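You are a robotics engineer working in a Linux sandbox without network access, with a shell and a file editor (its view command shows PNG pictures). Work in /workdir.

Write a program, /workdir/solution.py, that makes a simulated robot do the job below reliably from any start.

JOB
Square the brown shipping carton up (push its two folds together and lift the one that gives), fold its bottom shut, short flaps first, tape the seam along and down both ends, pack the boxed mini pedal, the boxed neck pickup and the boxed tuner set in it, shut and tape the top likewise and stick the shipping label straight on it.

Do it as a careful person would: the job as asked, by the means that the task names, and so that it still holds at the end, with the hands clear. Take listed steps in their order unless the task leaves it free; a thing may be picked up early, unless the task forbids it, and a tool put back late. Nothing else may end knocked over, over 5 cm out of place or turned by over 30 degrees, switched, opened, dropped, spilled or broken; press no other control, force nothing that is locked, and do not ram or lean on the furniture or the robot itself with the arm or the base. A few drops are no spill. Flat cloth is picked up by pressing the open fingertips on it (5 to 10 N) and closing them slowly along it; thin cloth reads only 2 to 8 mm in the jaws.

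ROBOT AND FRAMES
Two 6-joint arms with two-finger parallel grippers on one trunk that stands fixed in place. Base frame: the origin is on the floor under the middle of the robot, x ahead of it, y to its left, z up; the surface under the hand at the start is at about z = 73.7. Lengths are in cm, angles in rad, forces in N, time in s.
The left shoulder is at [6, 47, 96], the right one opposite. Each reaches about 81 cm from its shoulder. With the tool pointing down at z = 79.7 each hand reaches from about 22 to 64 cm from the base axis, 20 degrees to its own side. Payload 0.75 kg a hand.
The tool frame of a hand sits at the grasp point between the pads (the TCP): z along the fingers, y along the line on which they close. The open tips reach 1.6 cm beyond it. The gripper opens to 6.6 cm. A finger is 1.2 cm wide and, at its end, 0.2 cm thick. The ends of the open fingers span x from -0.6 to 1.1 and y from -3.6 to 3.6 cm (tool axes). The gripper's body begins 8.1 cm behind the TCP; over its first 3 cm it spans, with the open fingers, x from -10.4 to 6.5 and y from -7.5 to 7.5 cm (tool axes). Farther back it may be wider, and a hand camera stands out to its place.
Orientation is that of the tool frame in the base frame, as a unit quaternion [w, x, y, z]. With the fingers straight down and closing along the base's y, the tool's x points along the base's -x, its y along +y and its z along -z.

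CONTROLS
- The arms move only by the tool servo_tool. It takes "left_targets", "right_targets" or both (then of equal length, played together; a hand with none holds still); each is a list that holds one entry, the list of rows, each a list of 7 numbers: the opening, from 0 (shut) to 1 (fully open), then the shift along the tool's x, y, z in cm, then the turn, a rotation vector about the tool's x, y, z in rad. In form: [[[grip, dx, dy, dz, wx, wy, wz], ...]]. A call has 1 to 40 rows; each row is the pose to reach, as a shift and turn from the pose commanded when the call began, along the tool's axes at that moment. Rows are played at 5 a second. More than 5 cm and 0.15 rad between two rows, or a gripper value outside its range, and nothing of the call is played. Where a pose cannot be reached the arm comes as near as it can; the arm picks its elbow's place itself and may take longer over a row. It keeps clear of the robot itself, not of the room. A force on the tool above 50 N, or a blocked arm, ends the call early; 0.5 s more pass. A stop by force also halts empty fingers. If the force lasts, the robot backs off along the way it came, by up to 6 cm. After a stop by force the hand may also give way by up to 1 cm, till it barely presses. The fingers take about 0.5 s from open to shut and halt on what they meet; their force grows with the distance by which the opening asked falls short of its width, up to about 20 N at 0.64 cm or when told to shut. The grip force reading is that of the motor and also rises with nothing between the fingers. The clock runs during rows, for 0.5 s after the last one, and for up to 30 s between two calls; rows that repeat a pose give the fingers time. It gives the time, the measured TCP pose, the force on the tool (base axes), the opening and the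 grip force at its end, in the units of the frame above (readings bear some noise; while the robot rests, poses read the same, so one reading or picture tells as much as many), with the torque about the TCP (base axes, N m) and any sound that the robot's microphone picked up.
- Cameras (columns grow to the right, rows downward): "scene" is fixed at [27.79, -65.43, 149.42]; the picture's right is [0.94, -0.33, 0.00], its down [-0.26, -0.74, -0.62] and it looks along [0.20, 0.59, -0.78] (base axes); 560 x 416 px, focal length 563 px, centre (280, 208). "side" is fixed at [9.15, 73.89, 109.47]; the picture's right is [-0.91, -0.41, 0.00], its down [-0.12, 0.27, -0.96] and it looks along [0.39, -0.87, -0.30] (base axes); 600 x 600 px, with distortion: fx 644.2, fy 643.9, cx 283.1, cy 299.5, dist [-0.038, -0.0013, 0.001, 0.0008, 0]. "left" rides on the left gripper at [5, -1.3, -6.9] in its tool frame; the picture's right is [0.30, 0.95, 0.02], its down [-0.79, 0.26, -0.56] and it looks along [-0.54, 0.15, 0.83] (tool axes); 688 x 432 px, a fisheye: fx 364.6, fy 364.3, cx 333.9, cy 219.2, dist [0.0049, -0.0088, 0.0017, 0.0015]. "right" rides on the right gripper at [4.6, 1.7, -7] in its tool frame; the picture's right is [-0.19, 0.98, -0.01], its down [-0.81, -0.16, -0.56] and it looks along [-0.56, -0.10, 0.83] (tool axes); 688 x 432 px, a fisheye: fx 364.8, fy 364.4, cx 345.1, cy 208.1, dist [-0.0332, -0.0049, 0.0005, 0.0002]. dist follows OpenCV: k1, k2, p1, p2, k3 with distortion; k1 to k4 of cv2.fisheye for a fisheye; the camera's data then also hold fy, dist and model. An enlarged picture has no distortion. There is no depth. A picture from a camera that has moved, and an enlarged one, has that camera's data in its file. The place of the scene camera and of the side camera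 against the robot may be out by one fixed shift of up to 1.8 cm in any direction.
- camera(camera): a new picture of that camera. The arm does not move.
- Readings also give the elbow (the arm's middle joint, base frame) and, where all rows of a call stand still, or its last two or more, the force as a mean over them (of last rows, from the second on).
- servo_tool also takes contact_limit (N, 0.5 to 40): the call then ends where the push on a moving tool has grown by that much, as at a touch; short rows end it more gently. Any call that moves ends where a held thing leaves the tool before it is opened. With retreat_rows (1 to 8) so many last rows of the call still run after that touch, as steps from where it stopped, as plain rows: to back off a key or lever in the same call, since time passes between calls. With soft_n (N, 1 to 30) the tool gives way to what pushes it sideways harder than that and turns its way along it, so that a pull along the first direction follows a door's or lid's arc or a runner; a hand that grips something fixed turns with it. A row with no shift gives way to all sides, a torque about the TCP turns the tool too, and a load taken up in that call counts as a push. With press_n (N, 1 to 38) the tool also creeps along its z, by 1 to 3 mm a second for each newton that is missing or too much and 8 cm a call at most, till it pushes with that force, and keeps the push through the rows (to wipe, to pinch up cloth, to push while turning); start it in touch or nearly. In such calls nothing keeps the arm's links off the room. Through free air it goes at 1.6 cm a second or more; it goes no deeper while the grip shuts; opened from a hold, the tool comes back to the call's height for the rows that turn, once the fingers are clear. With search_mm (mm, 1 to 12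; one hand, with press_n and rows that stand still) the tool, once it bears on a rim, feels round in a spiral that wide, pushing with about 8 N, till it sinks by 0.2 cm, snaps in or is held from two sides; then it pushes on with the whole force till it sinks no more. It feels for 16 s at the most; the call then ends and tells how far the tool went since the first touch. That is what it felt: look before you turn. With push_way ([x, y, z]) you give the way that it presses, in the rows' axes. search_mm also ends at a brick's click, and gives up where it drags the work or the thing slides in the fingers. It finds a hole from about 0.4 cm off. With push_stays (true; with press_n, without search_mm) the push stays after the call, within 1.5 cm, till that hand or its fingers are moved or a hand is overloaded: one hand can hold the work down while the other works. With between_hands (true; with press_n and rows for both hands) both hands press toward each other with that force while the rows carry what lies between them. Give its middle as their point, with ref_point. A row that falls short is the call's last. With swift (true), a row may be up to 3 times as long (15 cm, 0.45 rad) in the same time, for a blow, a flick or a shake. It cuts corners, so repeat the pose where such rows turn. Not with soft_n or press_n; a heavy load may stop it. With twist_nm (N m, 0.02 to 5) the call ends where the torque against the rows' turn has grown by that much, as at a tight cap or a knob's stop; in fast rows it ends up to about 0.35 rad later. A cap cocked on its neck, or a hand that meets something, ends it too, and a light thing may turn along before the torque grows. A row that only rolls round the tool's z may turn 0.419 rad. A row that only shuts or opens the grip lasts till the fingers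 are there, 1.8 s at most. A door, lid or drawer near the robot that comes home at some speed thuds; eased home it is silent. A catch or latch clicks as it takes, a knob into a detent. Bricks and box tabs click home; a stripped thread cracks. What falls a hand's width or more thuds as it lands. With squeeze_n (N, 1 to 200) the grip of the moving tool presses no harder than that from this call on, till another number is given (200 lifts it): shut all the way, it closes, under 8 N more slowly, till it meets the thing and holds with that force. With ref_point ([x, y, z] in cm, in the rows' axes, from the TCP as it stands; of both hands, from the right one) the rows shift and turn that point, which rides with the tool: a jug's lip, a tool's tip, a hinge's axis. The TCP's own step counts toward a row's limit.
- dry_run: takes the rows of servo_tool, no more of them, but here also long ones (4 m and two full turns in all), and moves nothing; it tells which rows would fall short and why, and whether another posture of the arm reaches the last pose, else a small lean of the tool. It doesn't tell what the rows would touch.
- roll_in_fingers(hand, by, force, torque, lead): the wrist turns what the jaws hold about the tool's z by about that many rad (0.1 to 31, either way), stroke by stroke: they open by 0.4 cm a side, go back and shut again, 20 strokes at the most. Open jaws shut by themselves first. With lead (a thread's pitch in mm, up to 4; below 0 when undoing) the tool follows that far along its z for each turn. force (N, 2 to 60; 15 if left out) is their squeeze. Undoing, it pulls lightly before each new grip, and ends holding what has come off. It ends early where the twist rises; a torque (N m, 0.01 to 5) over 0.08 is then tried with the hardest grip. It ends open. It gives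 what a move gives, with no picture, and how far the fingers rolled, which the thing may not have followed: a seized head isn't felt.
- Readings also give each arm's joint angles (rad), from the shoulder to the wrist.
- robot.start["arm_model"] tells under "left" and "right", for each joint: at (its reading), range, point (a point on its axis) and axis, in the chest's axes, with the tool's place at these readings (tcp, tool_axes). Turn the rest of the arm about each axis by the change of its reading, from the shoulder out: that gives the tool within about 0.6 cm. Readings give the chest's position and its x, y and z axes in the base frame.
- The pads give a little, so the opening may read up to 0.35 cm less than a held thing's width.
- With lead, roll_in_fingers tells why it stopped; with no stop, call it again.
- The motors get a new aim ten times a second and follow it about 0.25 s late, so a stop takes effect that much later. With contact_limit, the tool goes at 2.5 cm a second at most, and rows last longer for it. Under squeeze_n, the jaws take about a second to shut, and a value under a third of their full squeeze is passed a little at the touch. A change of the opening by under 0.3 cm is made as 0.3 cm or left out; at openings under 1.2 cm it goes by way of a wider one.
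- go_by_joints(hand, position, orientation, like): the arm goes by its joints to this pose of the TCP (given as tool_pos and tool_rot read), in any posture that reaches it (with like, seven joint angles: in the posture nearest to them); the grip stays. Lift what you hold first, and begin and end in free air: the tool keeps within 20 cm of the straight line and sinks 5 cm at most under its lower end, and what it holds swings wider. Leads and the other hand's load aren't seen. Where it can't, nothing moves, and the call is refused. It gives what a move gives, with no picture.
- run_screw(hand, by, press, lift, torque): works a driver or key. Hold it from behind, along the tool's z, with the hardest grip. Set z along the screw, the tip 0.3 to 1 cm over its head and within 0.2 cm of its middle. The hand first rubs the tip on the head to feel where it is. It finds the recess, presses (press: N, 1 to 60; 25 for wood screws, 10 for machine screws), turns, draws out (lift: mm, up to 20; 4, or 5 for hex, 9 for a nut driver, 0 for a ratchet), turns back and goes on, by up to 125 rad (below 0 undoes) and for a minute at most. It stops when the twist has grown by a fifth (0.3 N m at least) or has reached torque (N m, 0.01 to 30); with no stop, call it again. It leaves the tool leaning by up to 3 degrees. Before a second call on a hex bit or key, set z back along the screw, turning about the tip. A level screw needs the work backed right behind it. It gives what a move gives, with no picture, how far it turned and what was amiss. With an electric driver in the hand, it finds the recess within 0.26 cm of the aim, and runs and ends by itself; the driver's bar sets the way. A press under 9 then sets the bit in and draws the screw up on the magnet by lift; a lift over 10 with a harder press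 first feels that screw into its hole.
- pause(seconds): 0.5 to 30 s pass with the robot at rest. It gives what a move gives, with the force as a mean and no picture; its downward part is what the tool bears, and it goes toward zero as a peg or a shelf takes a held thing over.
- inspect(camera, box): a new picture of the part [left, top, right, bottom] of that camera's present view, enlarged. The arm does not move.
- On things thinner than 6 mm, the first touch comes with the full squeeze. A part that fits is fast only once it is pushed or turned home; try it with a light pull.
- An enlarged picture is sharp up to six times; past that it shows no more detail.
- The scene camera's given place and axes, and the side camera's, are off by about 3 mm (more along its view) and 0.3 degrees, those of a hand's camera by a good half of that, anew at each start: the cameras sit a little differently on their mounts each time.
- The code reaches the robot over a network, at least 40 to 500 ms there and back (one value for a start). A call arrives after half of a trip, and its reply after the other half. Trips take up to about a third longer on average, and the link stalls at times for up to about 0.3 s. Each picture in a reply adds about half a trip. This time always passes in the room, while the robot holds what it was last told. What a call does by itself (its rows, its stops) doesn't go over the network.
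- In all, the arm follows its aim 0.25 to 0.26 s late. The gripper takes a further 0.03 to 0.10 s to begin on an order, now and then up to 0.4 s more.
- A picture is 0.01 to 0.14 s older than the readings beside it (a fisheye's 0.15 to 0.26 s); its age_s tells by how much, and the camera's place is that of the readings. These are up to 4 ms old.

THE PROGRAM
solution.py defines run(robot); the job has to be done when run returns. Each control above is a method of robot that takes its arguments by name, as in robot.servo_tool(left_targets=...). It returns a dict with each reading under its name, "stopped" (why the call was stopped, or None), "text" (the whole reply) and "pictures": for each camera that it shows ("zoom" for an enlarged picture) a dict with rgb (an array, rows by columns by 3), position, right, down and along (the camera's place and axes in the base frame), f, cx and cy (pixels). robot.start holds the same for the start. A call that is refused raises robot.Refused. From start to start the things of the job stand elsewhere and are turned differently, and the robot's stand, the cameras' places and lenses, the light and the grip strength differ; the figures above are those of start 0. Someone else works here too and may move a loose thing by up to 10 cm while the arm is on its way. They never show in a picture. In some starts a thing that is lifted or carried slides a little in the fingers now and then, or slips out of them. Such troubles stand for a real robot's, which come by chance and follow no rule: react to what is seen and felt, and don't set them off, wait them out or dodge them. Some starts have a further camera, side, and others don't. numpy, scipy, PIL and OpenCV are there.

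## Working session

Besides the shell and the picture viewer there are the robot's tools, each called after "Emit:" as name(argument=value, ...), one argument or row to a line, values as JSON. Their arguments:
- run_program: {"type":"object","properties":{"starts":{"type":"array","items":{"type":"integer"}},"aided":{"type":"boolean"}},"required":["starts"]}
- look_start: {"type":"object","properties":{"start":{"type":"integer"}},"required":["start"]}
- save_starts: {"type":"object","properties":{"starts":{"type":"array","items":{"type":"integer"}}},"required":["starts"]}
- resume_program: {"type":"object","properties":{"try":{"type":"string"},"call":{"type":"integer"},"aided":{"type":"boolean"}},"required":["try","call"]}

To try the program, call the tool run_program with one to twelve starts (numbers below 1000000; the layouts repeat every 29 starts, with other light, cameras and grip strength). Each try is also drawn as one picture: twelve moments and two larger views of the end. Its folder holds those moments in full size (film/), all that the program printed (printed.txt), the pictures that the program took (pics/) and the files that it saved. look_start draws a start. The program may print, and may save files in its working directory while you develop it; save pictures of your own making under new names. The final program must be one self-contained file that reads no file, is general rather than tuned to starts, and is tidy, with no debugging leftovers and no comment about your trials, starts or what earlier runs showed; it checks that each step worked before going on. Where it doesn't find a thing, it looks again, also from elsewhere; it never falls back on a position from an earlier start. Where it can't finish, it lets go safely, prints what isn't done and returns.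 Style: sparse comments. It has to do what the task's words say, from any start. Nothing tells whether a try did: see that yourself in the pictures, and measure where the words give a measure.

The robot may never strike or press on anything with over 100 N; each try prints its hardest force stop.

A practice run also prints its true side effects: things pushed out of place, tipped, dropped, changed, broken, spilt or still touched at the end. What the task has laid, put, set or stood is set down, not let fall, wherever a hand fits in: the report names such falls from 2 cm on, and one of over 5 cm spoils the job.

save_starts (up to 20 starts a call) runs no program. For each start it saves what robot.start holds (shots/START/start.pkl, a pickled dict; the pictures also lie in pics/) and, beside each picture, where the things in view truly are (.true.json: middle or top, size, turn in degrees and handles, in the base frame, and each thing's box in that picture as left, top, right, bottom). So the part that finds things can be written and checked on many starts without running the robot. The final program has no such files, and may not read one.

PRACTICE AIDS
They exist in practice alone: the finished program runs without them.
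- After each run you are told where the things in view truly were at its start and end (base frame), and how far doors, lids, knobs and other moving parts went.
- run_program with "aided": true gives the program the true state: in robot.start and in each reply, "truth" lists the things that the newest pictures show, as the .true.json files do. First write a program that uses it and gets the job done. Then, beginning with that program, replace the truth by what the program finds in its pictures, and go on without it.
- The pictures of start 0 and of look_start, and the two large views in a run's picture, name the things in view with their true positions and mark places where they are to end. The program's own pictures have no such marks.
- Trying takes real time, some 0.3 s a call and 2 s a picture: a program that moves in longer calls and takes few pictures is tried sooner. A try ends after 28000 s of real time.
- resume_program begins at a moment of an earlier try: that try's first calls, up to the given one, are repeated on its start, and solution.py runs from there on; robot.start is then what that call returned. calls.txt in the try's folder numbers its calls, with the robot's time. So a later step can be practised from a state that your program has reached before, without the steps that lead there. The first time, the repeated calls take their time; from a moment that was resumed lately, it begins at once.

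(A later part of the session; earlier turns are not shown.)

```bash
cd /workdir && cat src/a_math.py src/b_robot.py
```

```text
"""Erects, tapes, packs, seals and labels a shipping carton. Lengths in cm, angles in rad, forces in N."""
from collections import namedtuple
from copy import copy

import cv2
import numpy as np
from scipy.ndimage import map_coordinates
from scipy.optimize import least_squares, minimize
from scipy.spatial.transform import Rotation

PI = np.pi
rad = np.radians


def vec(*values):
    return np.array(values, float)


def norm(v):
    return np.linalg.norm(v, axis=-1)


def unit(v):
    return v / (norm(v)[..., None] + 1e-12)


def wrap(angle, period=2 * PI):
    return (angle + period / 2) % period - period / 2


def rot(w):
    return Rotation.from_rotvec(w).as_matrix()


def rotvec(R):
    return Rotation.from_matrix(R).as_rotvec()


def Rx(a):
    c, s = np.cos(a), np.sin(a)
    return np.array([[1, 0, 0], [0, c, -s], [0, s, c]])


def Ry(a):
    c, s = np.cos(a), np.sin(a)
    return np.array([[c, 0, s], [0, 1, 0], [-s, 0, c]])


def Rz(a):
    c, s = np.cos(a), np.sin(a)
    return np.array([[c, -s, 0], [s, c, 0], [0, 0, 1]])


X, Y, UP = np.eye(3)
DOWN = np.diag([-1.0, 1.0, -1.0])
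TIP, PAD = vec(0, 0, 1.6), vec(0.25, 0, 1.6)
NO_PUSH = np.zeros(3)


class Failed(Exception):
    """A step could not be done."""


class Frame(namedtuple("Frame", "p R")):
    def at(self, *local):
        return self.p + self.R @ vec(*local)

    def world(self, points):
        return self.p + points @ self.R.T

    def local(self, points):
        return (points - self.p) @ self.R

    def then(self, other):
        return Frame(self.world(other.p), self.R @ other.R)

    def relative(self, other):
        return Frame(self.local(other.p), self.R.T @ other.R)

    @property
    def yaw(self):
        return np.arctan2(self.R[1, 0], self.R[0, 0])


def pointing(azimuth, tilt, roll=0.0):
    """A tool that points down, raised by tilt toward the azimuth and rolled about its fingers."""
    return Rz(azimuth) @ Ry(-tilt) @ DOWN @ Rz(roll)


# ---------------------------------------------------------------- arms

class Goal(namedtuple("Goal", "p R grip push", defaults=(None,) * 4)):
    """A tool pose, an opening and a force to exert; what is left out stays as it is."""

    @property
    def frame(self):
        return Frame(self.p, self.R)

    def shifted(self, by):
        return self._replace(p=self.p + by)

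    def above(self, height):
        return self._replace(p=vec(*self.p[:2], max(self.p[2], height)), push=NO_PUSH)


def tip_at(p, R, grip=None, push=NO_PUSH, tip=TIP):
    return Goal(p - R @ tip, R, grip, push)


def gaze(target, azimuth, tilt, distance):
    """A goal from which the hand's camera sees the target past the open fingers."""
    R = pointing(azimuth, tilt - 0.35)
    return Goal(target - R @ (vec(4.8, 0, -7) + distance * Ry(-0.35) @ UP), R, 1.0, NO_PUSH)


class Arm:
    """Kinematics of one arm, with its calibration and a model of its soft joints."""

    LOW = vec(-3.054, -1.815, 0.035, -3.054, -1.832, -3.054) + 0.02
    HIGH = vec(3.054, 1.221, 3.106, 3.054, 2.199, 3.054) - 0.02
    UPPER, FORE, HAND = vec(5.955, 0, 30), 30.0, 20.0
    FLANGE = Ry(PI / 2)
    FRICTION = vec(1.7, 11.0, 7.5, 4.0, 4.0, 3.0) * 1e-3
    COMPLIANCE = vec(16.0, 4.2, 3.8, 8.5, 6.0, 80.0) * 1e-5
    SAG = np.array([[0, 0, 0], [49.7, 33.2, -2.5], [0, 29.6, 14.7], [0, 0, 33], [0, 0, 16], [0, 0, 0]]) * 1e-5

    def __init__(self, name):
        self.name = name
        self.side = 1 if name == "left" else -1
        self.shoulder = vec(6, 47 * self.side, 96)
        self.offset, self.shift, self.mount = np.zeros(6), np.zeros(3), np.zeros(6)
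        self.way, self.bias = np.zeros(6), np.zeros(6)
        self.grip, self.push, self.white = 1.0, NO_PUSH, None
        self.unload()

    def unload(self):
        self.weight, self.balance, self.contact, self.load, self.origin = 0.0, np.zeros(3), TIP, np.zeros((0, 3)), None

    def links(self, q):
        """Joint axes, a point on each axis, and the tool pose of the uncalibrated arm."""
        upper = Rz(q[0]) @ Ry(q[1])
        fore = upper @ Ry(q[2] - PI / 2)
        rolled = fore @ Rx(q[3])
        hand = rolled @ Ry(q[4])
        elbow = self.shoulder + upper @ self.UPPER
        wrist = elbow + self.FORE * fore[:, 0]
        axes = np.array([UP, upper[:, 1], upper[:, 1], fore[:, 0], rolled[:, 1], hand[:, 0]])
        points = np.array([self.shoulder, self.shoulder, elbow, wrist, wrist, wrist])
        return axes, points, wrist + self.HAND * hand[:, 0], hand @ Rx(q[5]) @ self.FLANGE

    def pose(self, q):
        p, R = self.links(q)[2:]
        return p + self.shift, R

    def solve(self, p, R, bend=1):
        """Joint angles for a true tool pose; bend is the sign of the wrist's pitch joint."""
        w = p - self.shift - self.HAND * R[:, 2] - self.shoulder
        upper, crank = norm(self.UPPER), np.arctan2(self.UPPER[0], self.UPPER[2])
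        d = min(norm(w), upper + self.FORE - 0.1)
        q1 = np.arctan2(w[1], w[0])
        q2 = np.arctan2(norm(w[:2]), w[2]) - crank - np.arccos((upper**2 + d**2 - self.FORE**2) / (2 * upper * d))
        q3 = PI + crank - np.arccos((upper**2 + self.FORE**2 - d**2) / (2 * upper * self.FORE))
        W = (Rz(q1) @ Ry(q2 + q3 - PI / 2)).T @ R @ self.FLANGE.T
        return vec(q1, q2, q3, np.arctan2(bend * W[1, 0], -bend * W[2, 0]),
                   bend * np.arccos(np.clip(W[0, 0], -1, 1)), np.arctan2(bend * W[0, 1], bend * W[0, 2]))

    def limited(self, q):
        return np.clip(q, self.LOW + self.offset, self.HIGH + self.offset)

    def shortfall(self, p, R, bend=1):
        got_p, got_R = self.pose(self.limited(self.solve(p, R, bend)))
        return norm(got_p - p) + self.HAND * norm(rotvec(got_R.T @ R))

    def ease(self, goal, rise=0.0):
        """How far the joints stay from their ends and from a straight wrist, at a goal and above it."""
        places = goal.p + np.linspace(0, rise, 4)[:, None] * UP
        q = np.array([self.solve(p, goal.R) for p in places])
        slack = (59.5 - norm(places - self.HAND * goal.R[:, 2] - self.shoulder)) / 10
        return min((q - self.LOW).min(), (self.HIGH - q).min(), q[:, 4].min() - 0.1, slack.min())

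    def bearing(self, p):
        return np.arctan2(*(p - self.shoulder)[1::-1])

    def upright(self, p):
        """The most upright tool whose tips reach a point with ease."""
        tools = [pointing(self.bearing(p), tilt) for tilt in np.arange(0, 1.3, 0.02)]
        return next((R for R in tools if norm(p - 21.6 * R[:, 2] - self.shoulder) < 57), tools[-1])

    def read(self, reply):
        mirror = vec(-self.side, 1, 1, -self.side, 1, -self.side)
        self.reading = np.delete(reply[self.name + "_joint angles"], 2) * mirror
        self.force = vec(*reply[self.name + "_contact_force"])
        self.gap = reply[self.name + "_finger_gap"]

    def adopt(self):
        """Takes the place where the arm stands as its aim, as the controller does after a stop."""
        self.sent = self.links(self.reading)[2:]
        self.q = self.reading + self.offset
        self.way, self.push = np.zeros(6), np.zeros(3)

    def command(self, q, push):
        """The pose to send so that the joints, despite sag and friction, come to q and push as asked."""
        self.way = np.clip(self.way + (q - self.q) / 0.002, -1, 1)
        self.q, self.push = q, push
        axes, points, p, R = self.links(q)
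        levers = np.diff([points[1], points[2], points[3], p], axis=0)
        sag = (self.SAG * (axes @ np.cross(levers, UP).T)).sum(1)
        torque = (np.cross(axes, p + R @ self.contact - points) @ push
                  + np.cross(axes, p + R @ self.balance - points) @ UP * self.weight)
        aim = q - self.offset + self.bias + sag + self.FRICTION * self.way + self.COMPLIANCE * torque
        return self.links(np.clip(aim, self.LOW, self.HIGH))[2:]

    @property
    def bend(self):
        return 1 if self.q[4] >= 0 else -1

    @property
    def aim(self):
        return Goal(*self.pose(self.q), self.grip, self.push)

    @property
    def now(self):
        return Goal(*self.pose(self.reading + self.offset))

    @property
    def tip(self):
        return self.now.p + self.now.R @ TIP

    @property
    def lag(self):
        return self.aim.p - self.now.p

    def between(self, a, b, u, swing):
        """Joint angles a fraction u of the way from goal a to goal b."""
        if swing:
            qa, qb = self.solve(a.p, a.R, self.bend), self.solve(b.p, b.R, self.bend)
            R = self.pose(qa + u * (qb - qa))[1]
        else:
            R = a.R @ rot(u * rotvec(a.R.T @ b.R))
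        return self.limited(self.solve(a.p + u * (b.p - a.p), R, self.bend))

    def stride(self, qs):
        """The largest step of a joint path, as a share of what one row may do."""
        poses = [self.pose(q) for q in qs]
        turns = [norm(rotvec(a[1].T @ b[1])) for a, b in zip(poses, poses[1:])]
        return max(max(turns) / 0.125, np.abs(np.diff(qs, axis=0)).max() / 0.2)


class Body:
    """Moves both arms in the calibrated frame and takes pictures."""

    def __init__(self, robot):
        self.robot = robot
        self.left, self.right = self.arms = Arm("left"), Arm("right")
        self.scene_error = np.zeros(6)
        self.heard = ""
        self.note(robot.start)
        for arm in self.arms:
            arm.adopt()

    def note(self, reply):
        for arm in self.arms:
            arm.read(reply)
        self.heard += " ".join(line for line in reply.get("text", "").split("\n") if line.startswith("heard"))
        return not reply.get("stopped") and "out of reach" not in reply.get("text", "")

    def jump(self, arm, q):
        """Goes by the joints, through free air; this also puts the record of the arm's aim right."""
        before = arm.q
        p, R = arm.command(q, np.zeros(3))
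        x, y, z, w = Rotation.from_matrix(R).as_quat()
        like = np.insert((q - arm.offset) * vec(-arm.side, 1, 1, -arm.side, 1, -arm.side), 2, 0)
        try:
            done = self.note(self.robot.go_by_joints(hand=arm.name, position=p.tolist(),
                                                     orientation=vec(w, x, y, z).tolist(), like=like.tolist()))
        except self.robot.Refused:
            arm.q = before
            return False
        arm.sent = p, R
        if not done:
            arm.adopt()
        return done

    def sweep(self, arm, q):
        """Turns the joints evenly to q, which can take the wrist through its straight position."""
        steps = 2 + int(np.abs(q - arm.q).max() / 0.07)
        self.play({arm: [(step, arm.grip, NO_PUSH) for step in np.linspace(arm.q, q, steps)]})
        if np.abs(arm.reading + arm.offset - q).max() > 0.4 and not self.jump(arm, q):
            arm.adopt()
            raise Failed(f"the {arm.name} wrist would not turn")

    def play(self, paths, hold=0, **options):
        """Plays equally long lists of (joint angles, grip, push), one for each moving arm."""
        rows = {arm: [(*arm.sent, arm.grip)] for arm in paths}
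        for steps in zip(*paths.values()):
            ends = {arm: (rows[arm][-1], arm.command(q, push), grip) for arm, (q, grip, push) in zip(paths, steps)}
            parts = 1 + int(max(max(norm(b[0] - a[0]) / 4.9, norm(rotvec(a[1].T @ b[1])) / 0.148)
                                for a, b, _ in ends.values()))
            for arm, (a, b, grip) in ends.items():
                rows[arm] += [(a[0] + u * (b[0] - a[0]), a[1] @ rot(u * rotvec(a[1].T @ b[1])), grip)
                              for u in np.arange(1, parts + 1) / parts]
        rows = {arm: r[1:] + r[-1:] * hold for arm, r in rows.items()}
        for first in range(0, max(map(len, rows.values())), 40):
            targets = {}
            for arm, r in rows.items():
                p0, R0 = arm.sent
                chunk = r[first:first + 40]
                targets[arm.name + "_targets"] = [[np.r_[grip, (p - p0) @ R0, rotvec(R0.T @ R)].tolist()
                                                   for p, R, grip in chunk]]
                arm.sent, arm.grip = chunk[-1][:2], chunk[-1][2]
            reply = self.robot.servo_tool(**targets, **options)
            if not self.note(reply):
                self.recover(rows)
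                if "left the tool" in (reply["stopped"] or ""):
                    for arm in self.arms:
                        arm.unload()
                    raise Failed("a thing slipped out of the fingers")
                return False
        return True

    def recover(self, stopped):
        """A stop makes the controller drop both arms' aims; an arm that was only pressing presses on."""
        pressing = {arm: [(arm.q, arm.grip, arm.push)] for arm in self.arms if arm not in stopped and arm.push.any()}
        for arm in self.arms:
            arm.adopt()
            self.jump(arm, arm.q)
        if pressing:
            self.play(pressing)

    def move(self, routes, speed=15.0, swing=False, hold=0, **options):
        """Leads each arm through its goals in straight lines. With swing, the wrist turns by its joints."""
        routes = {arm: [r] if isinstance(r, Goal) else r for arm, r in routes.items()}
        here = {arm: arm.aim for arm in routes}
        paths = {arm: [] for arm in routes}
        for k in range(max(map(len, routes.values()))):
            there = {arm: Goal(*(old if new is None else new for old, new in zip(here[arm], r[min(k, len(r) - 1)])))
                     for arm, r in routes.items()}
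            n = 1 + int(max(max(norm(there[a].p - here[a].p) * 5 / speed, norm(there[a].push - here[a].push) / 3)
                            for a in routes) - 1e-6)
            for _ in range(3):
                us = np.linspace(0, 1, n + 1)
                qs = {a: [a.between(here[a], there[a], u, swing) for u in us] for a in routes}
                excess = max(a.stride(qs[a]) for a in routes)
                if excess <= 1:
                    break
                n = min(int(n * excess) + 1, 80)
            for a in routes:
                paths[a] += [(q, there[a].grip, here[a].push + u * (there[a].push - here[a].push))
                             for q, u in zip(qs[a][1:], us[1:])]
            here = there
        return self.play(paths, hold, **options)

    def look(self, camera, box=None):
        """A calibrated picture from the scene camera or from an arm's camera."""
        name = getattr(camera, "name", camera)
        reply = self.robot.camera(camera=name) if box is None else self.robot.inspect(camera=name, box=box)
        view = View(reply["pictures"][name if box is None else "zoom"], None if camera == "scene" else camera)
        view.place(self.scene_error)
        return view
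```

```bash
cd /workdir && cat src/e_bench.py; cat dev/hook.py
```

```text
# ---------------------------------------------------------------- the bench

def outline(x0, x1, y0, y1, step=1.0):
    return np.concatenate([np.linspace(a, b, int(norm(b - a) / step) + 2) for a, b in ring(rectangle(x0, x1, y0, y1))])


GUN_OUTLINE = np.concatenate([outline(-15.4, -2, -3, -0.5), outline(-2, 9, -5, 6.3), outline(9, 15.4, -6.3, 0)])
FEEDER_OUTLINE = outline(-5, 8.5, -6, 6)
HAND = np.concatenate([outline(x0, x1, -y, y, 2.5) + z * UP for x0, x1, y, z in (
    (-0.6, 1.1, 3.6, 1.6), (-1.8, 2, 4.6, -1.6), (-3, 3, 5.6, -4.9), (4, 6.2, 2.5, -7.4), (4, 6.2, 2.5, -9.4),
    (-2, 2, 7.5, -7.7), (-12.2, 0, 2.3, -9.7), (-12.2, 3, 2.3, -14), (-3, 3, 3, -20))])


def gaps_to(frame, size, points):
    """The distances, seen from above, between a box and some points."""
    return norm(np.maximum(np.abs(frame.local(points)[..., :2]) - size[:2] / 2, 0))


def hand_room(goal, blocks):
    """The least distance between the hand and some blocks, each a frame on the bench and a size."""
    points = goal.frame.world(HAND)
    return min((np.abs(frame.local(points)) - size * (0.5, 0.5, 1)).max(1).min() for frame, size in blocks)


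class Bench:
    """Finds the things by looking, and leads the hands over them."""

    SURVEY = [((28, 16, 110), 0, 0), ((40, 16, 106), -1.3, 0), ((46, 30, 104), -1.7, -0.05), ((38, 34, 94), -1.5, 0.7),
              ((30, 34, 108), -0.8, 0.15), ((26, 46, 108), 0, 0.1), ((36, 26, 104), 0.9, -0.1), ((42, 15, 100), 0, -0.1)]

    def __init__(self, robot):
        self.body = Body(robot)
        self.left, self.right = self.arms = self.body.arms
        self.move, self.look = self.body.move, self.body.look
        self.table = 74.0
        self.boxes, self.sizes = {}, {}
        self.carton, self.posture, self.skew, self.flaps = None, None, 0.0, OPEN
        self.gun = self.label = self.edge = self.clutter = None

    @property
    def rim(self):
        return self.posture.rim

    def spot(self, xy, yaw=0.0, height=0.0):
        return Frame(vec(*xy[:2], self.table + height), Rz(yaw))

    def between(self, a, b, u):
        return self.spot(a.p + u * (b.p - a.p), a.yaw + u * wrap(b.yaw - a.yaw))

    def both(self, goal):
        return {arm: goal(arm.side) for arm in self.arms}

    def follow(self, steps, speed, **options):
        return self.move({arm: [step[arm] for step in steps] for arm in steps[0]}, speed, **options)

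    def safe_height(self, arm, tool):
        """How high the tool has to be for the hand and its load to clear what stands under them."""
        points = tool.world(np.r_[HAND, arm.load])
        ground = np.full(len(points), FEEDER[2] + 2)
        if self.posture:
            corners = self.posture.shape(level(np.zeros(4)), self.skew, self.flaps).lines[:, 0]
            low, high, local = corners.min(0) - 2.5, corners.max(0) + 2.5, self.carton.local(points)
            ground[((local > low) & (local < high))[:, :2].all(1)] = high[2]
        return tool.p[2] + (self.table + ground - points[:, 2]).max()

    def travel(self, goals, hold=0):
        """Takes each arm up as far as needed, across and down to its goal."""
        for _ in range(2):
            heights = {arm: max(self.safe_height(arm, Frame(*arm.pose(arm.between(arm.aim, goal, u, True))))
                                for u in np.linspace(0, 1, 13)) for arm, goal in goals.items()}
            low = {arm: arm.aim.above(heights[arm]) for arm in goals if arm.aim.p[2] < heights[arm] - 0.3}
            routes = {arm: [goal.above(heights[arm]), goal] for arm, goal in goals.items()}
            if (not low or self.move(low)) and self.move(routes, 20.0, swing=True, hold=hold):
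                return
        raise Failed("an arm was held up on its way")

    def glance(self, goals):
        self.travel({arm: goal.above(self.safe_height(arm, goal.frame)) for arm, goal in goals.items()}, hold=2)
        return [self.look(arm) for arm in goals]

    def look_round(self, arms, shift=(0, 0, 0)):
        return [view for p, azimuth, tilt in self.SURVEY for view in self.glance(
            {arm: Goal(vec(1, arm.side, 1) * np.add(p, shift), pointing(arm.side * azimuth, tilt), 1.0) for arm in arms})]

    def look_at(self, arm, target, turns, distance):
        """Pictures of a point from the arm's own side, turned aside by each of the angles."""
        tilt = 0.3 + np.clip(0.035 * (norm(target - arm.shoulder) - 56), 0, 0.7)
        return [view for turn in turns
                for view in self.glance({arm: gaze(target, arm.bearing(target) + turn, tilt, distance)})]

    def survey(self):
        """Calibrates the arms and finds everything."""
        for arm in self.arms:
            self.body.jump(arm, arm.solve(arm.aim.p + UP, DOWN))
        views = []
        for shift in ((0, 0, 0), (4, 6, 3), (-3, -3, -4)):
            views += self.look_round(self.arms, shift) + [self.look("scene")]
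            if calibrate(self.body, views, self.table + 2) > 0.3 and self.take_stock(views[-17:-1]):
                return
        raise Failed("not all things of the job were found")

    def take_stock(self, views):
        left, right = own = [[view for view in views if view.arm is arm] for arm in self.arms]
        self.left.white, self.right.white = map(white_point, own)
        boxes = {name: find_box(left, name, self.table, 1) for name in BOXES}
        flat = find(views, FLAT_SHAPE, self.spot((42, -6)), 19, 0.6, 1)
        label = find(left, FEEDER_SHAPE, self.spot((56, 20), 0, FEEDER[2]), 19, 0.9, 1)
        gun = find_gun(right, self.table, 1)
        found = [flat, label, gun, *boxes.values()]
        if min(sighting.support for sighting in found) < 0.17:
            return False
        self.carton, self.label, self.gun = flat.frame, label.frame, gun.frame
        for name, box in boxes.items():
            self.boxes[name], self.sizes[name] = box.frame, box.details
        heights = [0, FEEDER[2] + 0.05, 3.05] + [size[2] / 2 for size in self.sizes.values()]
        self.table = np.median([sighting.frame.p[2] - height for sighting, height in zip(found, heights)])
        self.edge = find(views, EDGE_SHAPE, self.spot((23, 0)), 12, 0.3).frame
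        self.clutter = clutter(left, self.table)
        for frame, size in [(self.spot(self.carton.at(0, -8.5, 0), self.carton.yaw), vec(27, 41))] + [
                (self.boxes[name], self.sizes[name]) for name in BOXES]:
            self.clutter = self.clutter[gaps_to(frame, size, self.clutter) > 1.8]
        return True

    def search(self, what, arm, target, finder):
        """Looks where a thing was last seen, then from farther off, then all round."""
        for look in (lambda: self.look_at(arm, target, (0,), 28), lambda: self.look_at(arm, target, (-0.5, 0.4), 38),
                     lambda: self.look_round([arm])):
            sighting = finder(look())
            if sighting.support > 0.25:
                return sighting
        raise Failed(f"the {what} was not found")

    def confirm(self, what, arm, hover, shape, frame):
        """Goes close to a thing and checks from there that it has not been moved; gives its frame."""
        self.travel({arm: hover}, hold=2)
        sighting = track([self.look(arm)], shape, frame)
        if sighting.support < 0.12:
            raise Failed(f"the {what} is not where it was")
        return sighting.frame

    def track_shut_carton(self, views):
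        shape = carton_shape(self.rim, self.skew, SHUT)
        sighting = best(track(views, shape, self.carton, (0.8, 0.4, 0.2, 0.1)[first:]) for first in (0, 1))
        if sighting.support > 0.1:
            self.carton = self.spot(sighting.frame.p, sighting.frame.yaw)

    def see_box(self, name):
        _, self.boxes[name], self.sizes[name] = self.search(
            name, self.left, self.boxes[name].p, lambda views: find_box(views, name, self.table))

    def see_gun(self):
        self.gun = self.search("tape gun", self.right, self.gun.world(HANDLE),
                               lambda views: find_gun(views, self.table)).frame

    def see_label(self):
        self.label = self.search("label", self.left, self.label.p,
                                 lambda views: find(views, FEEDER_SHAPE, self.label, 12, 0.6)).frame

    def see_flat(self):
        for azimuth, tilt, distance in ((1.2, 0.45, 32), (0.6, 0.3, 40), (1.5, 0.7, 44)):
            views = self.glance(self.both(lambda s: gaze(self.carton.at(0, 10 * s - 8.5, 0), -s * azimuth, tilt, distance)))
            sighting = find(views, FLAT_SHAPE, self.carton, 12, 0.6)
            if sighting.support > 0.15:
                self.carton = self.spot(sighting.frame.p, sighting.frame.yaw)
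                return self.carton
        raise Failed("the flat carton was not found")

    def see_carton(self, *states):
        """Tells which state the erected carton is in, each a posture, flap angles and a rough yaw; gives the pictures."""
        views = []
        for stations, reach in ((((0.9, 0.55, 46), (1.35, 0.85, 50)), 12), (((1.6, 0.6, 46), (0.5, 0.3, 40)), 24)):
            target = self.carton.at(0, 0, 8)
            for azimuth, tilt, distance in stations:
                views += self.glance(self.both(lambda s: gaze(target, -s * azimuth, tilt, distance)))
            sighting = best(find_carton(views, posture, flaps, self.spot(target, yaw), reach)
                            for posture, flaps, yaw in states)
            if sighting.support > 0.13:
                _, self.carton, (self.posture, self.skew, self.flaps) = sighting
                return views
        raise Failed("the carton was not found")

    def see_held(self, what, arm, views, shape, held, play):
        """Where a thing sits in the hand; play is how much it can twist between the pads."""
        sighting = find_held(views, shape, arm.now.frame, held, play)
        if sighting.support < 0.22:
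            raise Failed(f"the {what} was not seen in the hand")
        return sighting.frame


import pickle, zlib, time, builtins, traceback
np.set_printoptions(precision=2,suppress=True,linewidth=200)
_f=open('out.txt','w')
def print(*a):
    _f.write(' '.join(str(x) for x in a).replace('np.float64','')+'\n'); _f.flush()
T={}; MARKS={}
class Cnt:
    def __init__(s,r,n): s._r=r; s.n=n; s.Refused=r.Refused; s.start=r.start; s.last=r.start; s.heard=''; s.see(r.start)
    def see(s,r):
        for t in r.get('truth',[]): T[t['name'].replace('brown shipping carton ','')]=t
    def __getattr__(s,k):
        f=getattr(s._r,k)
        def g(**kw):
            s.n+=1
            try: r=f(**kw)
            except s.Refused as e: print('  REFUSED',k,str(e)[:200]); raise
            s.see(r)
            if 'clock' in r and 'left_tool_pos' in r:
                s.last=r; s.heard+=' '.join(l for l in r['text'].split('\n') if l.startswith('heard'))
                extra=[l[:170] for l in r['text'].split('\n') if not l.startswith(('left_','right_','clock','chest','left joints','right joints','stops so far','hardest','stopped','heard: rip','heard: snap'))]
                if extra: print('  !',s.n,extra)
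                if r['stopped']: print('  STOP',s.n,r['stopped'][15:85])
            return r
        return g
_between=Arm.between; _clip=[0]
def between(s,a,b,u,swing):
    if u==1:
        d=s.shortfall(b.p,b.R,s.bend)
        if d>.3 and b.grip!=1.0 and _clip[0]!=ROB.n: _clip[0]=ROB.n; print('  CLIP',ROB.n,s.name,round(d,1),s.solve(b.p,b.R,s.bend))
        assert d<7
    return _between(s,a,b,u,swing)
Arm.between=between
class _P(pickle.Pickler):
    def persistent_id(s,o):
        if o is ROB: return 'ROB'
        if isinstance(o,type) and globals().get(o.__name__) is o and o.__module__==Arm.__module__: return o.__name__
class _U(pickle.Unpickler):
    def persistent_load(s,k): return globals().get(k)
def dumps(o):
    import io; f=io.BytesIO(); _P(f).dump(o); return zlib.compress(f.getvalue(),1)
def loads(b):
    import io; return _U(io.BytesIO(zlib.decompress(b))).load()
def mark(job,tag=''):
    MARKS[ROB.n]=dumps((job,T)); pickle.dump(MARKS,open('cl.pkl','wb')); print('== mark',tag,ROB.n,'t',ROB.last.get('clock'))
def begin(robot):
    global ROB
    ROB=Cnt(robot,RES['n'] if RES else 0)
    if RES:
        job,t=loads(bytes.fromhex(RES['s'])); T.update({**t,**T}); return job
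def ctruth(tag=''):
    c=T.get('brown shipping carton',{})
    print(tag,'carton',c.get('centre'),c.get('yaw'),c.get('tilt'),' '.join(''.join(w[0] for w in n.split())+'=%g'%round(t['now']) for n,t in sorted(T.items()) if abs(t.get('now',0))>1.9 and n not in('back wall','right wall')))
def ef(b): return ' '.join(f"{a.name[0]} lag={a.lag.round(1)} F={a.force.round()}" for a in b.arms)
def t_table(): return T['brown shipping carton']['foot_top_z'][0] if 'boxed mini pedal' not in T else T['boxed mini pedal']['foot_top_z'][0]
def t_flat(z):
    c=T['brown shipping carton']; return Frame(vec(*c['centre'][:2],z),Rz(rad(c['yaw']+90)))
def t_stand(z):
    f,k,l,r=[vec(*T[n]['centre']) for n in('brown shipping carton','back wall','left wall','right wall')]
    return Frame(vec(*((f+k)/2)[:2],z),Rz(np.arctan2(*(r-l)[1::-1])))
def t_gun(ref):
    g=T['red tape gun']; c=vec(*g['centre']); u=unit(vec(-9.35,-1.8,0)); w=unit(vec(*g['handles'][0])-c)
    R=rot(np.arange(0,6.283,.003)[:,None]*w)@rot(unit(np.cross(u,w)+1e-9)*np.arccos(np.clip(u@w,-1,1)))
    e=(np.degrees(np.arccos(np.clip(R[:,2,2],-1,1)))-g['tilt'])**2+wrap(np.degrees(np.arctan2(R[:,1,0],R[:,0,0]))-g['yaw'],360)**2*(1-R[:,2,0]**2)+.002*np.degrees(norm(rotvec(R.transpose(0,2,1)@ref)))**2
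    return Frame(c,R[e.argmin()])
DATA=[]
def record(j,kind,views):
    views=[copy(v) for v in views]
    for v in views: v.maps={}
    pickle.dump(dumps(dict(kind=kind,views=views,arms=j.arms,prior={k:getattr(j,k,None) for k in('carton','boxes','gun','held_gun','label','posture','flaps')},T=T,table=j.table,n=ROB.n)),open('d_%03d_%s.pkl'%(ROB.n,kind),'wb'))
def t_box(n,z):
    t=T['boxed '+n]; return Frame(vec(*t['centre']),Rz(rad(t['yaw'])))
def btruth(j):
    c=t_stand(j.table); c=j.spot(c.p,wrap(c.yaw+PI/2,PI)-PI/2)
    print(*[(n[:4],c.local(t_box(n,0).p).round(1).tolist(),round(np.degrees(wrap(t_box(n,0).yaw-c.yaw,PI/2))),T['boxed '+n]['tilt']) for n in BOXES])
ZS=[]
def zoom(j,cam,p,r):
    v=j.look(cam); c=v.project(p); s=r/norm(p-v.p)*v.focal[0]; h,w=v.rgb.shape[:2]
    z=j.look(cam,[int(max(0,c[0]-s*1.4)),int(max(0,c[1]-s)),int(min(w,c[0]+s*1.4)),int(min(h,c[1]+s))]).rgb
    ZS.append(cv2.resize(z if cam=='scene' else z[::-1,::-1],(392,280),interpolation=cv2.INTER_AREA)); L=ZS+[0*ZS[0]]*(-len(ZS)%4)
    cv2.imwrite('z.png',np.vstack([np.hstack(L[i:i+4]) for i in range(0,len(L),4)])[...,::-1])
def trace(j):
    f=Body.play
    def play(s,*a,**k):
        r=f(s,*a,**k); c=T['brown shipping carton']
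        if TR[0]: print(ROB.n,c['centre'],c['yaw'],c['tilt'],' '.join(''.join(w[0] for w in n.split())+'=%g'%round(t['now']) for n,t in sorted(T.items()) if abs(t.get('now',0))>4 and n not in('back wall','right wall')),*[a.lag.round(1) for a in s.arms])
        return r
    Body.play=play
TR=[1]

def t_label(): t=T['shipping label']; return Frame(vec(*t['centre']),Rz(rad(t['yaw']+90)))
LAST=[]; SUP=[]
def after(cls,name):
    def deco(g):
        f=getattr(cls,name)
        def w(s,*a,**k):
            r=f(s,*a,**k)
            try: g(s,r,*a)
            except KeyError: pass
            return r
        w.__name__=name; setattr(cls,name,w)
    return deco
def spy(name):
    f=globals()[name]
    def w(*a,**k):
        r=f(*a,**k); SUP.append(round(float(getattr(r,'support',r)),2)); return r
    globals()[name]=w
for _k in('track','find','find_carton','find_held','calibrate'): spy(_k)
def sup(n=2): r=sorted(SUP)[::-1][:n]; SUP.clear(); return r
def err(f,t,per=PI): return '%s %.1f'%((f.p-t.p).round(1),np.degrees(wrap(f.yaw-t.yaw,per)))
@after(Body,'look')
def _(s,r,*a): LAST.append(r); del LAST[:-18]
@after(Bench,'take_stock')
def _(j,r,V):
    record(j,'survey',V); print('stock',r,SUP[0],SUP[-1]); sup()
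    if r: print('  edge',j.edge.p.round(),round(j.edge.yaw,2)); print('  table',round(j.table-t_table(),2),err(j.carton,t_flat(j.table)),*[err(j.boxes[n],t_box(n,0)) for n in BOXES])
@after(Bench,'see_box')
def _(j,r,n): print(' see',ROB.n,n,sup(),j.boxes[n].p.round(),round(j.boxes[n].yaw,1),T and err(j.boxes[n],t_box(n,0)))
@after(Bench,'see_gun')
def _(j,r): print(' see gun',ROB.n,sup(),T and err(j.gun,t_gun(np.eye(3))))
@after(Bench,'see_label')
def _(j,r): print(' see label',ROB.n,sup(),T and err(j.label,t_label()))
@after(Bench,'see_flat')
def _(j,r): print(' see flat',ROB.n,sup(),r.p.round(),T and err(r,t_flat(j.table)))
@after(Bench,'confirm')
def _(j,r,w,a,h,s,f): print(' confirm',sup(),err(r,f))
@after(Bench,'see_held')
def _(j,r,w,a,V,s,h,p):
    print(' held',sup(),(r.p-h.p).round(1),rotvec(r.R@h.R.T))
    if 'label' in w: record(j,'heldlabel',V)
    if 'gun' in w: record(j,'heldgun',V); print('   roller err',t_gun(a.now.R@r.R).local(a.now.frame.then(r).world(ROLLER))-ROLLER)
@after(Bench,'see_carton')
def _(j,V,*a):
    k={LYING:'lying',INVERTED:'inv',ON_END:'end',UPRIGHT:'up'}[j.posture]; e=' bottom flap' if k=='inv' else ' top flap'
    if len(a)==1 and a[0][1] is SHUT: record(j,'shut',V)
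    print(' see',k,ROB.n,sup(),j.carton.p[:2].round(1),round(j.carton.yaw,2),np.round(j.flaps),round(np.degrees(j.skew),1),T and ([round(T[q+e]['now']) for q in('left','back','right','front')],err(j.carton,(t_flat if k=='lying' else t_stand)(j.table))))
@after(Job,'taped')
def _(j,r): print(' taped',r,sup(),TP); TP.clear(); record(j,'ends',LAST[-2:])
@after(Job,'pack')
def _(j,r): btruth(j)
_wd=Job.withdraw
def withdraw(j): record(j,'fail',LAST[-4:]); print('   at',ROB.n,sup(3),ef(j.body),[a.gap for a in j.arms]); FAILS.append(1); assert len(FAILS)<=MAXFAIL; _wd(j)
Job.withdraw=withdraw; FAILS=[]; MAXFAIL=5
TP=[]; PEEK=[0]
def tape_report(j,top,s):
    h=ROB.heard; ROB.heard=''; n=j.right.now; t=''
    if PEEK[0] and T and s[2] not in(.85,.65) and (s[0]>0 or s[0]<-10): j.look(j.right); t='/%.1f'%top.local(t_gun(n.R@j.held_gun.R).world(ROLLER))[1]
    TP.append('%.1f'%top.local(n.frame.world(j.right.contact))[1]+t+'r'*('rip' in h)+'S'*('snap' in h))
@after(Job,'tape')
def _(j,r): print(' tape',*TP); TP.clear()
_leg=tape_leg
def tape_leg(v,e): r=_leg(v,e); TP.append(round(r,1)); return r
def go(robot,last=99):
  try:
    j=begin(robot) or Job(ROB); k0=getattr(j,'k',0)
    for k,(name,f) in list(enumerate(j.steps()))[k0:last+1]: f(); j.k=k+1; mark(j,name)
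    if last>9:
        print(' labelled',sup()); j.rest()
        if T: c=t_stand(j.table); c=j.spot(c.p,wrap(c.yaw,PI)); l=t_label(); print('label',c.local(l.p),round(np.degrees(l.yaw-c.yaw),1))
  except Exception: print(traceback.format_exc()[-420:]); record(j,'fail',LAST[-4:])

@after(Job,'crease')
def _(j,r,*a): print(' crease',r,[round(norm(a.push),1) for a in j.arms])
def tape_detail(j,top,s):
    h=ROB.heard; ROB.heard=''; a=j.right; n=a.now; j.look(a); g=t_gun(n.R@j.held_gun.R); c=t_stand(t_table()+j.rim+BOARD); c=Frame(c.p,Rz(top.yaw+wrap(c.yaw-top.yaw,PI)))
    R=c.R.T@g.R@HANGING.T; ax=R[:,1]; sl=j.held_gun.relative(n.frame.relative(g)); e=' bottom flap' if j.posture==INVERTED else ' top flap'
    print(ROB.n,('%.1f %.1f %.2f'%s[:3]),*np.round(s[3] if len(s)>3 else ()).astype(int),'|',*c.local(g.world(ROLLER)).round(1),'lean %.2f ax %d %d'%(np.arctan2(R[2,0],R[0,0]),*np.degrees(ax[[0,2]]).round()),'piv',*np.degrees(rotvec(sl.R)).round().astype(int),'c',*top.local(c.p)[:2].round(1),'r'*h.count('rip')+'S'*('snap' in h))
def taper(j):
    arm,top,r=j.right,j.spot(j.carton.p,j.carton.yaw,j.rim+BOARD),ROLLER_RADIUS
    def roll(*steps,speed=4.0):
        j.move({arm:[j.rolling(top,*s) for s in steps]},speed); tape_detail(j,top,steps[-1])
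    def press(x,y,az,tilt,grip,f=11):
        R=top.R@pointing(az,tilt); j.travel({j.left:tip_at(top.at(x,y,7),R,grip)})
        j.move({j.left:[tip_at(top.at(x,y,1.0),R,grip,-4*UP),tip_at(top.at(x,y,.8*np.sin(tilt)),R,grip,-f*UP)]},5.0)
    return arm,top,r,roll,press

@after(Job,'roll')
def _(j,r,*s): tape_report(j,j.top,s[-1])
@after(Bench,'track_shut_carton')
def _(j,r,V): print(' track',sup(1),T and j.carton.local(t_stand(j.table).p)[:2].round(1))

_play=Body.play; WATCH=[]
def play(s,*a,**k):
    r=_play(s,*a,**k)
    if WATCH and T: WATCH[-1]()
    return r
Body.play=play
def watch(name):
    def deco(g):
        f=getattr(Job,name)
        def w(j,*a,**k):
            WATCH.append(lambda:print(' w',name,ROB.n,*g(j,*a)))
            try: return f(j,*a,**k)
            finally: WATCH.pop()
        w.__name__=name; setattr(Job,name,w)
    return deco
```

```bash
cd /workdir && cat src/d_see.py; cat out.sh brief.sh mk.py
```

```text
# ---------------------------------------------------------------- shapes and how they are found

LONG, SHORT, WALL, FLAP, BOARD = 24.0, 17.0, 10.1, 8.55, 0.36
END, SIDE = LONG / 2 + BOARD, SHORT / 2 + BOARD
BOXES = {"mini pedal": vec(10.8, 5.5, 4.2), "neck pickup": vec(10.0, 5.2, 3.6), "tuner set": vec(11.2, 5.0, 3.8)}
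BOX_TINTS = {"mini pedal": "orange", "neck pickup": "blue", "tuner set": "green"}
LABEL, FEEDER = vec(11.4, 7.6, 0), vec(10.6, 12, 7.5)
ROLL, ROLLER, ROLLER_RADIUS, HANDLE = vec(3.6, 0.86), vec(14.0, -5.22, 0), 1.25, vec(-5.3, -1.87, -1.0)


class Shape(namedtuple("Shape", "lines panels")):
    """Edges, each with its two ends, and the parallelograms that can hide them, each with its four corners."""

    def placed(self, frame):
        return Shape(frame.world(self.lines), frame.world(self.panels))

    def points(self, slide=0.0):
        shares = (np.arange(10) + 0.5 + slide)[:, None, None] / 10
        return (self.lines[:, 0] + shares * (self.lines[:, 1] - self.lines[:, 0])).reshape(-1, 3)

    def hides(self, points, eye):
        corner, a, b = self.panels[:, 0], self.panels[:, 1] - self.panels[:, 0], self.panels[:, 3] - self.panels[:, 0]
        axes = np.linalg.inv(np.stack([a, b, np.cross(a, b)], 1))
        start, end = (eye - corner)[:, None] @ axes, (points + 0.4 * unit(eye - points) - corner[:, None]) @ axes
        share = start[..., 2:] / (start[..., 2:] - end[..., 2:] + 1e-12)
        crossing = np.concatenate([(start + share * (end - start))[..., :2], share], -1)
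        return ((crossing > 0) & (crossing < 1)).all(-1).any(0)


def ring(corners):
    return np.stack([corners, np.roll(corners, -1, -2)], -2).reshape(-1, 2, 3)


def bare(lines):
    return Shape(np.array(lines, float), np.zeros((0, 4, 3)))


def panelled(*panels):
    return Shape(ring(np.array(panels, float)), np.array(panels, float))


def rectangle(x0, x1, y0, y1, z=0.0):
    return np.array([(x1, y0, z), (x1, y1, z), (x0, y1, z), (x0, y0, z)], float)


def circle(x, y, z, radius, sides=14):
    return np.array([vec(x, y, z) + Rz(a) @ X * radius * (1 + 3.3 / sides**2) for a in np.arange(sides) * 2 * PI / sides])


def sides(foot, height):
    return [(a, b, b + height * UP, a + height * UP) for a, b in ring(foot)]


def block(foot, height):
    return panelled(foot, foot + height * UP, *sides(foot, height))


def joined(*shapes):
    return Shape(*map(np.concatenate, zip(*shapes)))


def box_shape(size):
    return block(rectangle(-0.5, 0.5, -0.5, 0.5, -0.5) * size, size[2])


def carton_shape(rim, skew, flaps):
    """Walls up to the rim, and flaps folded in by so many degrees: the far, the left, the near and the right one."""
    foot = rectangle(0.08 - END, END - 0.08, 0.08 - SIDE, SIDE - 0.08)
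    foot = foot * (1, np.cos(skew), 0) + np.outer(foot[:, 1], X) * np.sin(skew)
    walls, leaves = [], []
    for (a, b), hinge, angle in zip(ring(foot), (rim - BOARD, rim) * 2, rad(flaps)):
        c, d, along = b + hinge * UP, a + hinge * UP, unit(b - a)
        flap = FLAP * np.cos(angle) * UP + (FLAP + BOARD / 2) * np.sin(angle) * vec(-along[1], along[0], 0)
        walls.append((a, b, c, d))
        leaves.append((d + 0.3 * along, c - 0.3 * along, c - 0.3 * along + flap, d + 0.3 * along + flap))
    return panelled(*walls, *leaves)


def gun_shape():
    plate = np.c_[[(-4, -3.4), (-4, 2.35), (6.6, 2.35), (14.2, -4.5), (13.6, -5.35)], [-2.95] * 5]
    strip = sides(vec((8.3, 3.45, -2.4), (12.85, -5.5, -2.4)), 4.8)[0]
    rims = [circle(*ROLL, z, radius) for z in (-2.4, 2.4) for radius in (5.42, 3.7)]
    lines = [ring(corners) for corners in rims + [plate, circle(*ROLLER[:2], 2.55, ROLLER_RADIUS, 6)]]
    panels = ([(a, b, c, a + c - b) for a, b, c in (plate[:3], plate[2:])] + [rectangle(-2, 9, -4, 0, -2.95)]
              + sides(circle(*ROLL, -2.4, 5.1), 4.8) + [circle(*ROLL, z, 5, 12)[k::3] for k in range(3) for z in (-2.4, 2.4)])
    return joined(Shape(np.concatenate(lines), np.array(panels)), panelled(strip),
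                  block(rectangle(-15.25, -2.4, -2.8, -0.95, -1.8), 3.15))


def drooping_label():
    left, right = (vec(*[(x, y, -0.02 * max(x + 4.5, 0)**2) for x in np.linspace(-5.7, 5.7, 4)]) for y in (3.8, -3.8))
    return bare(ring(np.r_[left, right[::-1]]))


class Posture(namedtuple("Posture", "rim shift turn")):
    """How the erected carton rests on the bench."""

    def shape(self, frame, skew, flaps):
        return carton_shape(self.rim, skew, flaps).placed(frame.then(Frame(vec(*self.shift), rot(self.turn))))


LYING = Posture(FLAP + WALL, (-FLAP - WALL / 2, 0, SIDE), (2 * PI / 27**0.5,) * 3)
INVERTED = Posture(FLAP + WALL, (0, 0, 0), (0, 0, 0))
ON_END = Posture(WALL + 0.24, (0, 0, END), (0, PI / 2, 0))
UPRIGHT = Posture(WALL + 0.24, (0, 0, 0), (0, 0, 0))
OPEN, HALF_SHUT, FOLDED, SHUT = (0, 0, 0, 0), (90, 0, 90, 0), (90, 49, 90, 49), (90, 90, 90, 90)

GUN_SHAPE = gun_shape()
FLAT_SHAPE = panelled(*[[(13.6, -5.1, 1.3), (13.6, y, z), (-13.6, y, z), (-13.6, -5.1, 1.3)]
                        for y, z in ((-29.15, 1.15), (12.15, 0.55))])
EDGE_SHAPE = bare([[(0, y, 0), (0, y + 20, 0)] for y in range(-50, 50, 20)])
TAPE_SHAPE = bare(ring(rectangle(-END, END, -2.4, 2.4))[1::2])
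LABEL_SHAPE = panelled(rectangle(-0.5, 0.5, -0.5, 0.5) * LABEL)
FEEDER_SHAPE = joined(LABEL_SHAPE, block(rectangle(-2.1, 8.5, -6, 6, -0.1), -FEEDER[2]))


def matcher(views, shape, blur):
    """A function that tells how well the shape's points, moved a little, lie on edges in the pictures."""
    points, ahead, terms = shape.points(), shape.points(0.1), []
    stride = np.clip(0.25 * blur // norm(ahead - points), 1, 10)
    used = np.flatnonzero(np.arange(len(points)) // len(shape.lines) % stride == stride // 2)
    for view in views:
        seen = used[view.shows(points[used]) & ~shape.hides(points[used], view.p)]
        if len(seen):
            along = 10 * stride[seen, None] * (view.project(ahead[seen]) - view.project(points[seen]))
            octave = int(np.clip(np.log2(blur * view.focal[0] / norm(points[seen] - view.p).mean()), 0, 4))
            terms.append((view, seen, octave, np.arctan2(along[:, 1], along[:, 0]) % PI * 12 / PI, norm(along)))
    total = 100 * (60 + sum(term[-1].sum() for term in terms))

    def score(moved):
        gathered = np.zeros(moved.shape[:-2])
        for view, seen, octave, direction, length in terms:
            pixels = view.project(moved[..., seen, :]) / 2**octave
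            where = np.broadcast_arrays(pixels[..., 1], pixels[..., 0], direction)
            gathered = gathered + map_coordinates(view.edges(octave), where, float, order=1) @ length
        return gathered / total

    return score


def support(views, shape, blur=0.2):
    return matcher(views, shape, blur)(shape.points())


def refine(views, model, start, spread, blurs=(0.8, 0.4, 0.2, 0.1)):
    """Moves the model's values, each of which may be out by about its spread, till its edges fit best."""
    x, spread = np.zeros(len(start)), vec(*spread)
    for blur in blurs:
        score = matcher(views, model(start + x * spread), blur)
        x = blur * minimize(lambda u: 0.003 * blur**2 * u @ u - score(model(start + blur * u * spread).points()),
                            x / blur, method="L-BFGS-B", bounds=[(u - 2.5, u + 2.5) for u in x / blur],
                            options={"eps": 0.03, "maxiter": 12, "maxls": 5, "ftol": 1e-4}).x
    return start + x * spread


def locate(views, model, starts, spread, reach):
    """Slides the model by its first two values from each start; gives the best fit and its support."""
    def square(steps):
        return level_grid(steps, steps, 0.0).reshape(-1, 3)[:, :2]

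    half = reach / np.ceil(reach / 6.5)
    shifts, slides, found = square(np.arange(-half, half + 0.4, 0.8)), np.eye(len(spread))[:2], []
    for start in [s + tile @ slides for tile in square(np.arange(half - reach, reach, 2 * half)) for s in starts]:
        shape = model(start)
        ways = np.array([model(start + slide).lines[0, 0] - shape.lines[0, 0] for slide in slides])
        scores = matcher(views, shape, 0.9)(shape.points() + (shifts @ ways)[:, None])
        found.append((scores.max(), start + shifts[scores.argmax()] @ slides))
    found.sort(key=lambda entry: -entry[0])
    fits = [refine(views, model, values, spread) for _, values in found[:3] + [(0, starts[len(starts) // 2])]]
    return max(((values, support(views, model(values))) for values in fits), key=lambda fit: fit[1])


def patches(views, z):
    """Where, at a height, most of the one-colour pictures show that colour."""
    grid = level_grid(np.arange(16, 82, 0.5), np.arange(-70, 62, 0.5), z)
    samples = [view.sample(grid, view.rgb[..., 0]) for view in views]
    votes = sum((image > 150) & shown for image, shown in samples) / (1.0 + sum(shown for _, shown in samples))
    votes = cv2.GaussianBlur(votes, (0, 0), 4) - cv2.GaussianBlur(votes, (0, 0), 12)
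    places = []
    while len(places) < 4 and votes.max() > 0.08:
        places.append(grid[np.unravel_index(votes.argmax(), votes.shape)])
        votes[norm(grid - places[-1]) < 8] = 0
    return places


Sighting = namedtuple("Sighting", "support frame details", defaults=(0.0, None, None))


def best(sightings):
    return max(sightings, key=lambda sighting: sighting.support, default=Sighting())


def level(values):
    return Frame(values[:3], Rz(values[3]))


def find(views, shape, near, reach, turn, slack=0.3, hints=()):
    """A rigid, level shape within a reach and a turn of a frame; slack is how far its height may be out."""
    def model(values):
        return shape.placed(level(values))

    step = 1.1 / norm(shape.lines[..., :2]).mean()
    starts = [np.r_[near.p, near.yaw + angle] for angle in np.arange(-turn, turn + step, step)]
    values, hinted = locate([*views, *hints], model, starts, (1, 1, slack, step), reach)
    values = refine(views, model, values, (1, 1, slack, step), (0.2, 0.1))
    shown = max(view.shows(model(values).points()).mean() for view in views)
    return Sighting(min(support(views, model(values)), 1.3 * hinted) * min(1, shown / 0.6), level(values))


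def track(views, shape, frame, blurs=(0.4, 0.2, 0.1)):
    """A rigid, level shape that is still about where it was."""
    frame = level(refine(views, lambda values: shape.placed(level(values)), np.r_[frame.p, frame.yaw],
                         (0.7, 0.7, 0.3, 0.06), blurs))
    return Sighting(support(views, shape.placed(frame)), frame)


def find_tinted(views, shape, tint, z, reach, turn, slack):
    hints = [view.only(tint) for view in views]
    return best(find(views, shape, Frame(p, np.eye(3)), reach, turn, slack, hints) for p in patches(hints, z))


def find_box(views, name, table, slack=0.3):
    """A box on its broad or on its narrow side; the details are its size as it lies."""
    found = [find_tinted(views, box_shape(size), BOX_TINTS[name], table + size[2] / 2, 3.2, PI / 2, slack)
             ._replace(details=size) for size in (BOXES[name], BOXES[name][[0, 2, 1]])]
    return found[int(found[1].support > 1.3 * found[0].support)]


def find_gun(views, table, slack=0.3):
    return find_tinted(views, GUN_SHAPE, "red", table + 3, 6.4, PI, slack)


def find_held(views, shape, tool, held, play):
    """A thing between the pads, where it can slide and pivot; gives its frame in the tool's axes."""
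    def shifted(values):
        return Frame(values[[0, 2, 1]], rot(values[3:])).then(held)

    values, fit = locate(views, lambda values: shape.placed(tool.then(shifted(values))),
                         [vec(0, 0, 0, 0, pitch, 0) for pitch in np.arange(-0.42, 0.43, 0.07)],
                         (1, 1, 8 * play, play, 0.1, play), 2.4)
    return Sighting(fit, shifted(values))


def find_carton(views, posture, flaps, near, reach):
    """The erected carton in one posture; the details are that, its skew and the angles of its flaps."""
    def model(values, lines=slice(None)):
        shape = posture.shape(level(np.insert(values, 2, near.p[2])), values[3], np.r_[values[4:], flaps][:4])
        return shape._replace(lines=shape.lines[lines])

    spread = (1, 1, 0.08, 0.08)
    starts = [vec(*near.p[:2], near.yaw + angle, 0) for angle in np.arange(-1.5, 1.6, 0.1)]
    values = locate(views, model, starts, spread, reach)[0]
    values = np.r_[refine(views, lambda v: model(v, slice(16)), values, spread, (0.4, 0.2)), flaps]
    if min(flaps) < 90:
        for k in (1, 3, 0, 2):
            tried = [np.r_[values[:4 + k], angle, values[5 + k:]] for angle in np.arange(-40, 120, 2.5)]
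            values = max(tried, key=lambda v: support(views, model(v, slice(17 + 4 * k, 20 + 4 * k)), 0.3)
                         - abs(v[4 + k] - flaps[k]) / 1000)
        values = refine(views, model, values, spread + (7,) * 4, (0.2, 0.1))
    return Sighting(support(views, model(values)), level(np.insert(values, 2, near.p[2])), (posture, values[3], values[4:]))


def tape_leg(view, edge):
    """How far the tape, which is more orange than the card, reaches down an end wall from the middle of its edge."""
    grid = level_grid(np.arange(-1, -7, -0.1), np.arange(-5, 5.05, 0.1), 0.0)[..., ::-1]
    warmth = np.log(view.sample(edge.world(grid))[0] + 8.0) @ (1, 0, -1)
    across = abs(grid[0, :, 1])
    covered = warmth[:, across < 1.3].mean(1) - warmth[:, across > 3.4].mean(1) > 0.15
    return 1 + 0.1 * np.argmin(np.r_[covered, False])


def clutter(views, table):
    """Points on the left where the pictures do not show bare bench."""
    grid = level_grid(np.arange(16, 66, 0.125), np.arange(6, 60, 0.125), table + 0.2)
    samples = [view.sample(grid, np.log(view.balanced() + 0.03)) for view in views]
    usual = np.median(np.concatenate([image[shown & (grid[..., 0] > 32)] for image, shown in samples]), 0)
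    votes = 0
    for image, shown in samples:
        change = cv2.blur(image, (3, 3)) - usual
        light = change.mean(2)
        thin = cv2.morphologyEx(light, cv2.MORPH_BLACKHAT, np.ones((11, 11)))
        odd = (change.std(2) > 0.13) | (light < -0.7) | (thin > 0.25)
        votes = votes + shown * (cv2.dilate(np.uint8(odd), np.ones((5, 5))) - 0.55)
    return grid[::4, ::4][votes[::4, ::4] >= 0]


#!/bin/bash
D=$(ls -d runs/* | tail -1); N=$(basename $D | cut -d_ -f1)
for d in runs/${N}_*; do echo "# $d"; cut -c1-${2:-170} $d/out.txt | head -${1:-45}; done
#!/bin/bash
N=${1:-$(basename $(ls -d runs/* | tail -1) | cut -d_ -f1)}
for d in runs/${N}_*; do echo "# $d $(grep '== mark' $d/out.txt | awk '{printf "%s ",$(NF-2)}')"; grep -vE '^(== mark| see| confirm| held|   roller|  edge|  table|stock True| crease True| tape$| tape | w | track|[0-9]+ )' $d/out.txt | cut -c1-150 | head -${2:-22}; done
import sys,pickle,glob,os
res=None
src=''.join(open(f).read() for f in sorted(glob.glob('src/*.py')))
if sys.argv[1:]==['final']: open('solution.py','w').write(src.rstrip()+'\n'); sys.exit()
if len(sys.argv)>2 and sys.argv[1][0]=='0' and 's' in sys.argv[1] and '_' not in sys.argv[1]: sys.argv[1]=sys.argv[1].replace('s','_start')
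if len(sys.argv)>2:
    a=sys.argv[1]; d=glob.glob('runs/%03d_*'%int(a) if a.isdigit() else 'runs/'+a)[0]; n=int(sys.argv[2])
    cl=pickle.load(open(d+'/cl.pkl','rb')); res={'n':n,'s':cl[n].hex()}
open('solution.py','w').write('RES=%r\n'%res+src+open('dev/hook.py').read()+open('dev/e.py').read())
```

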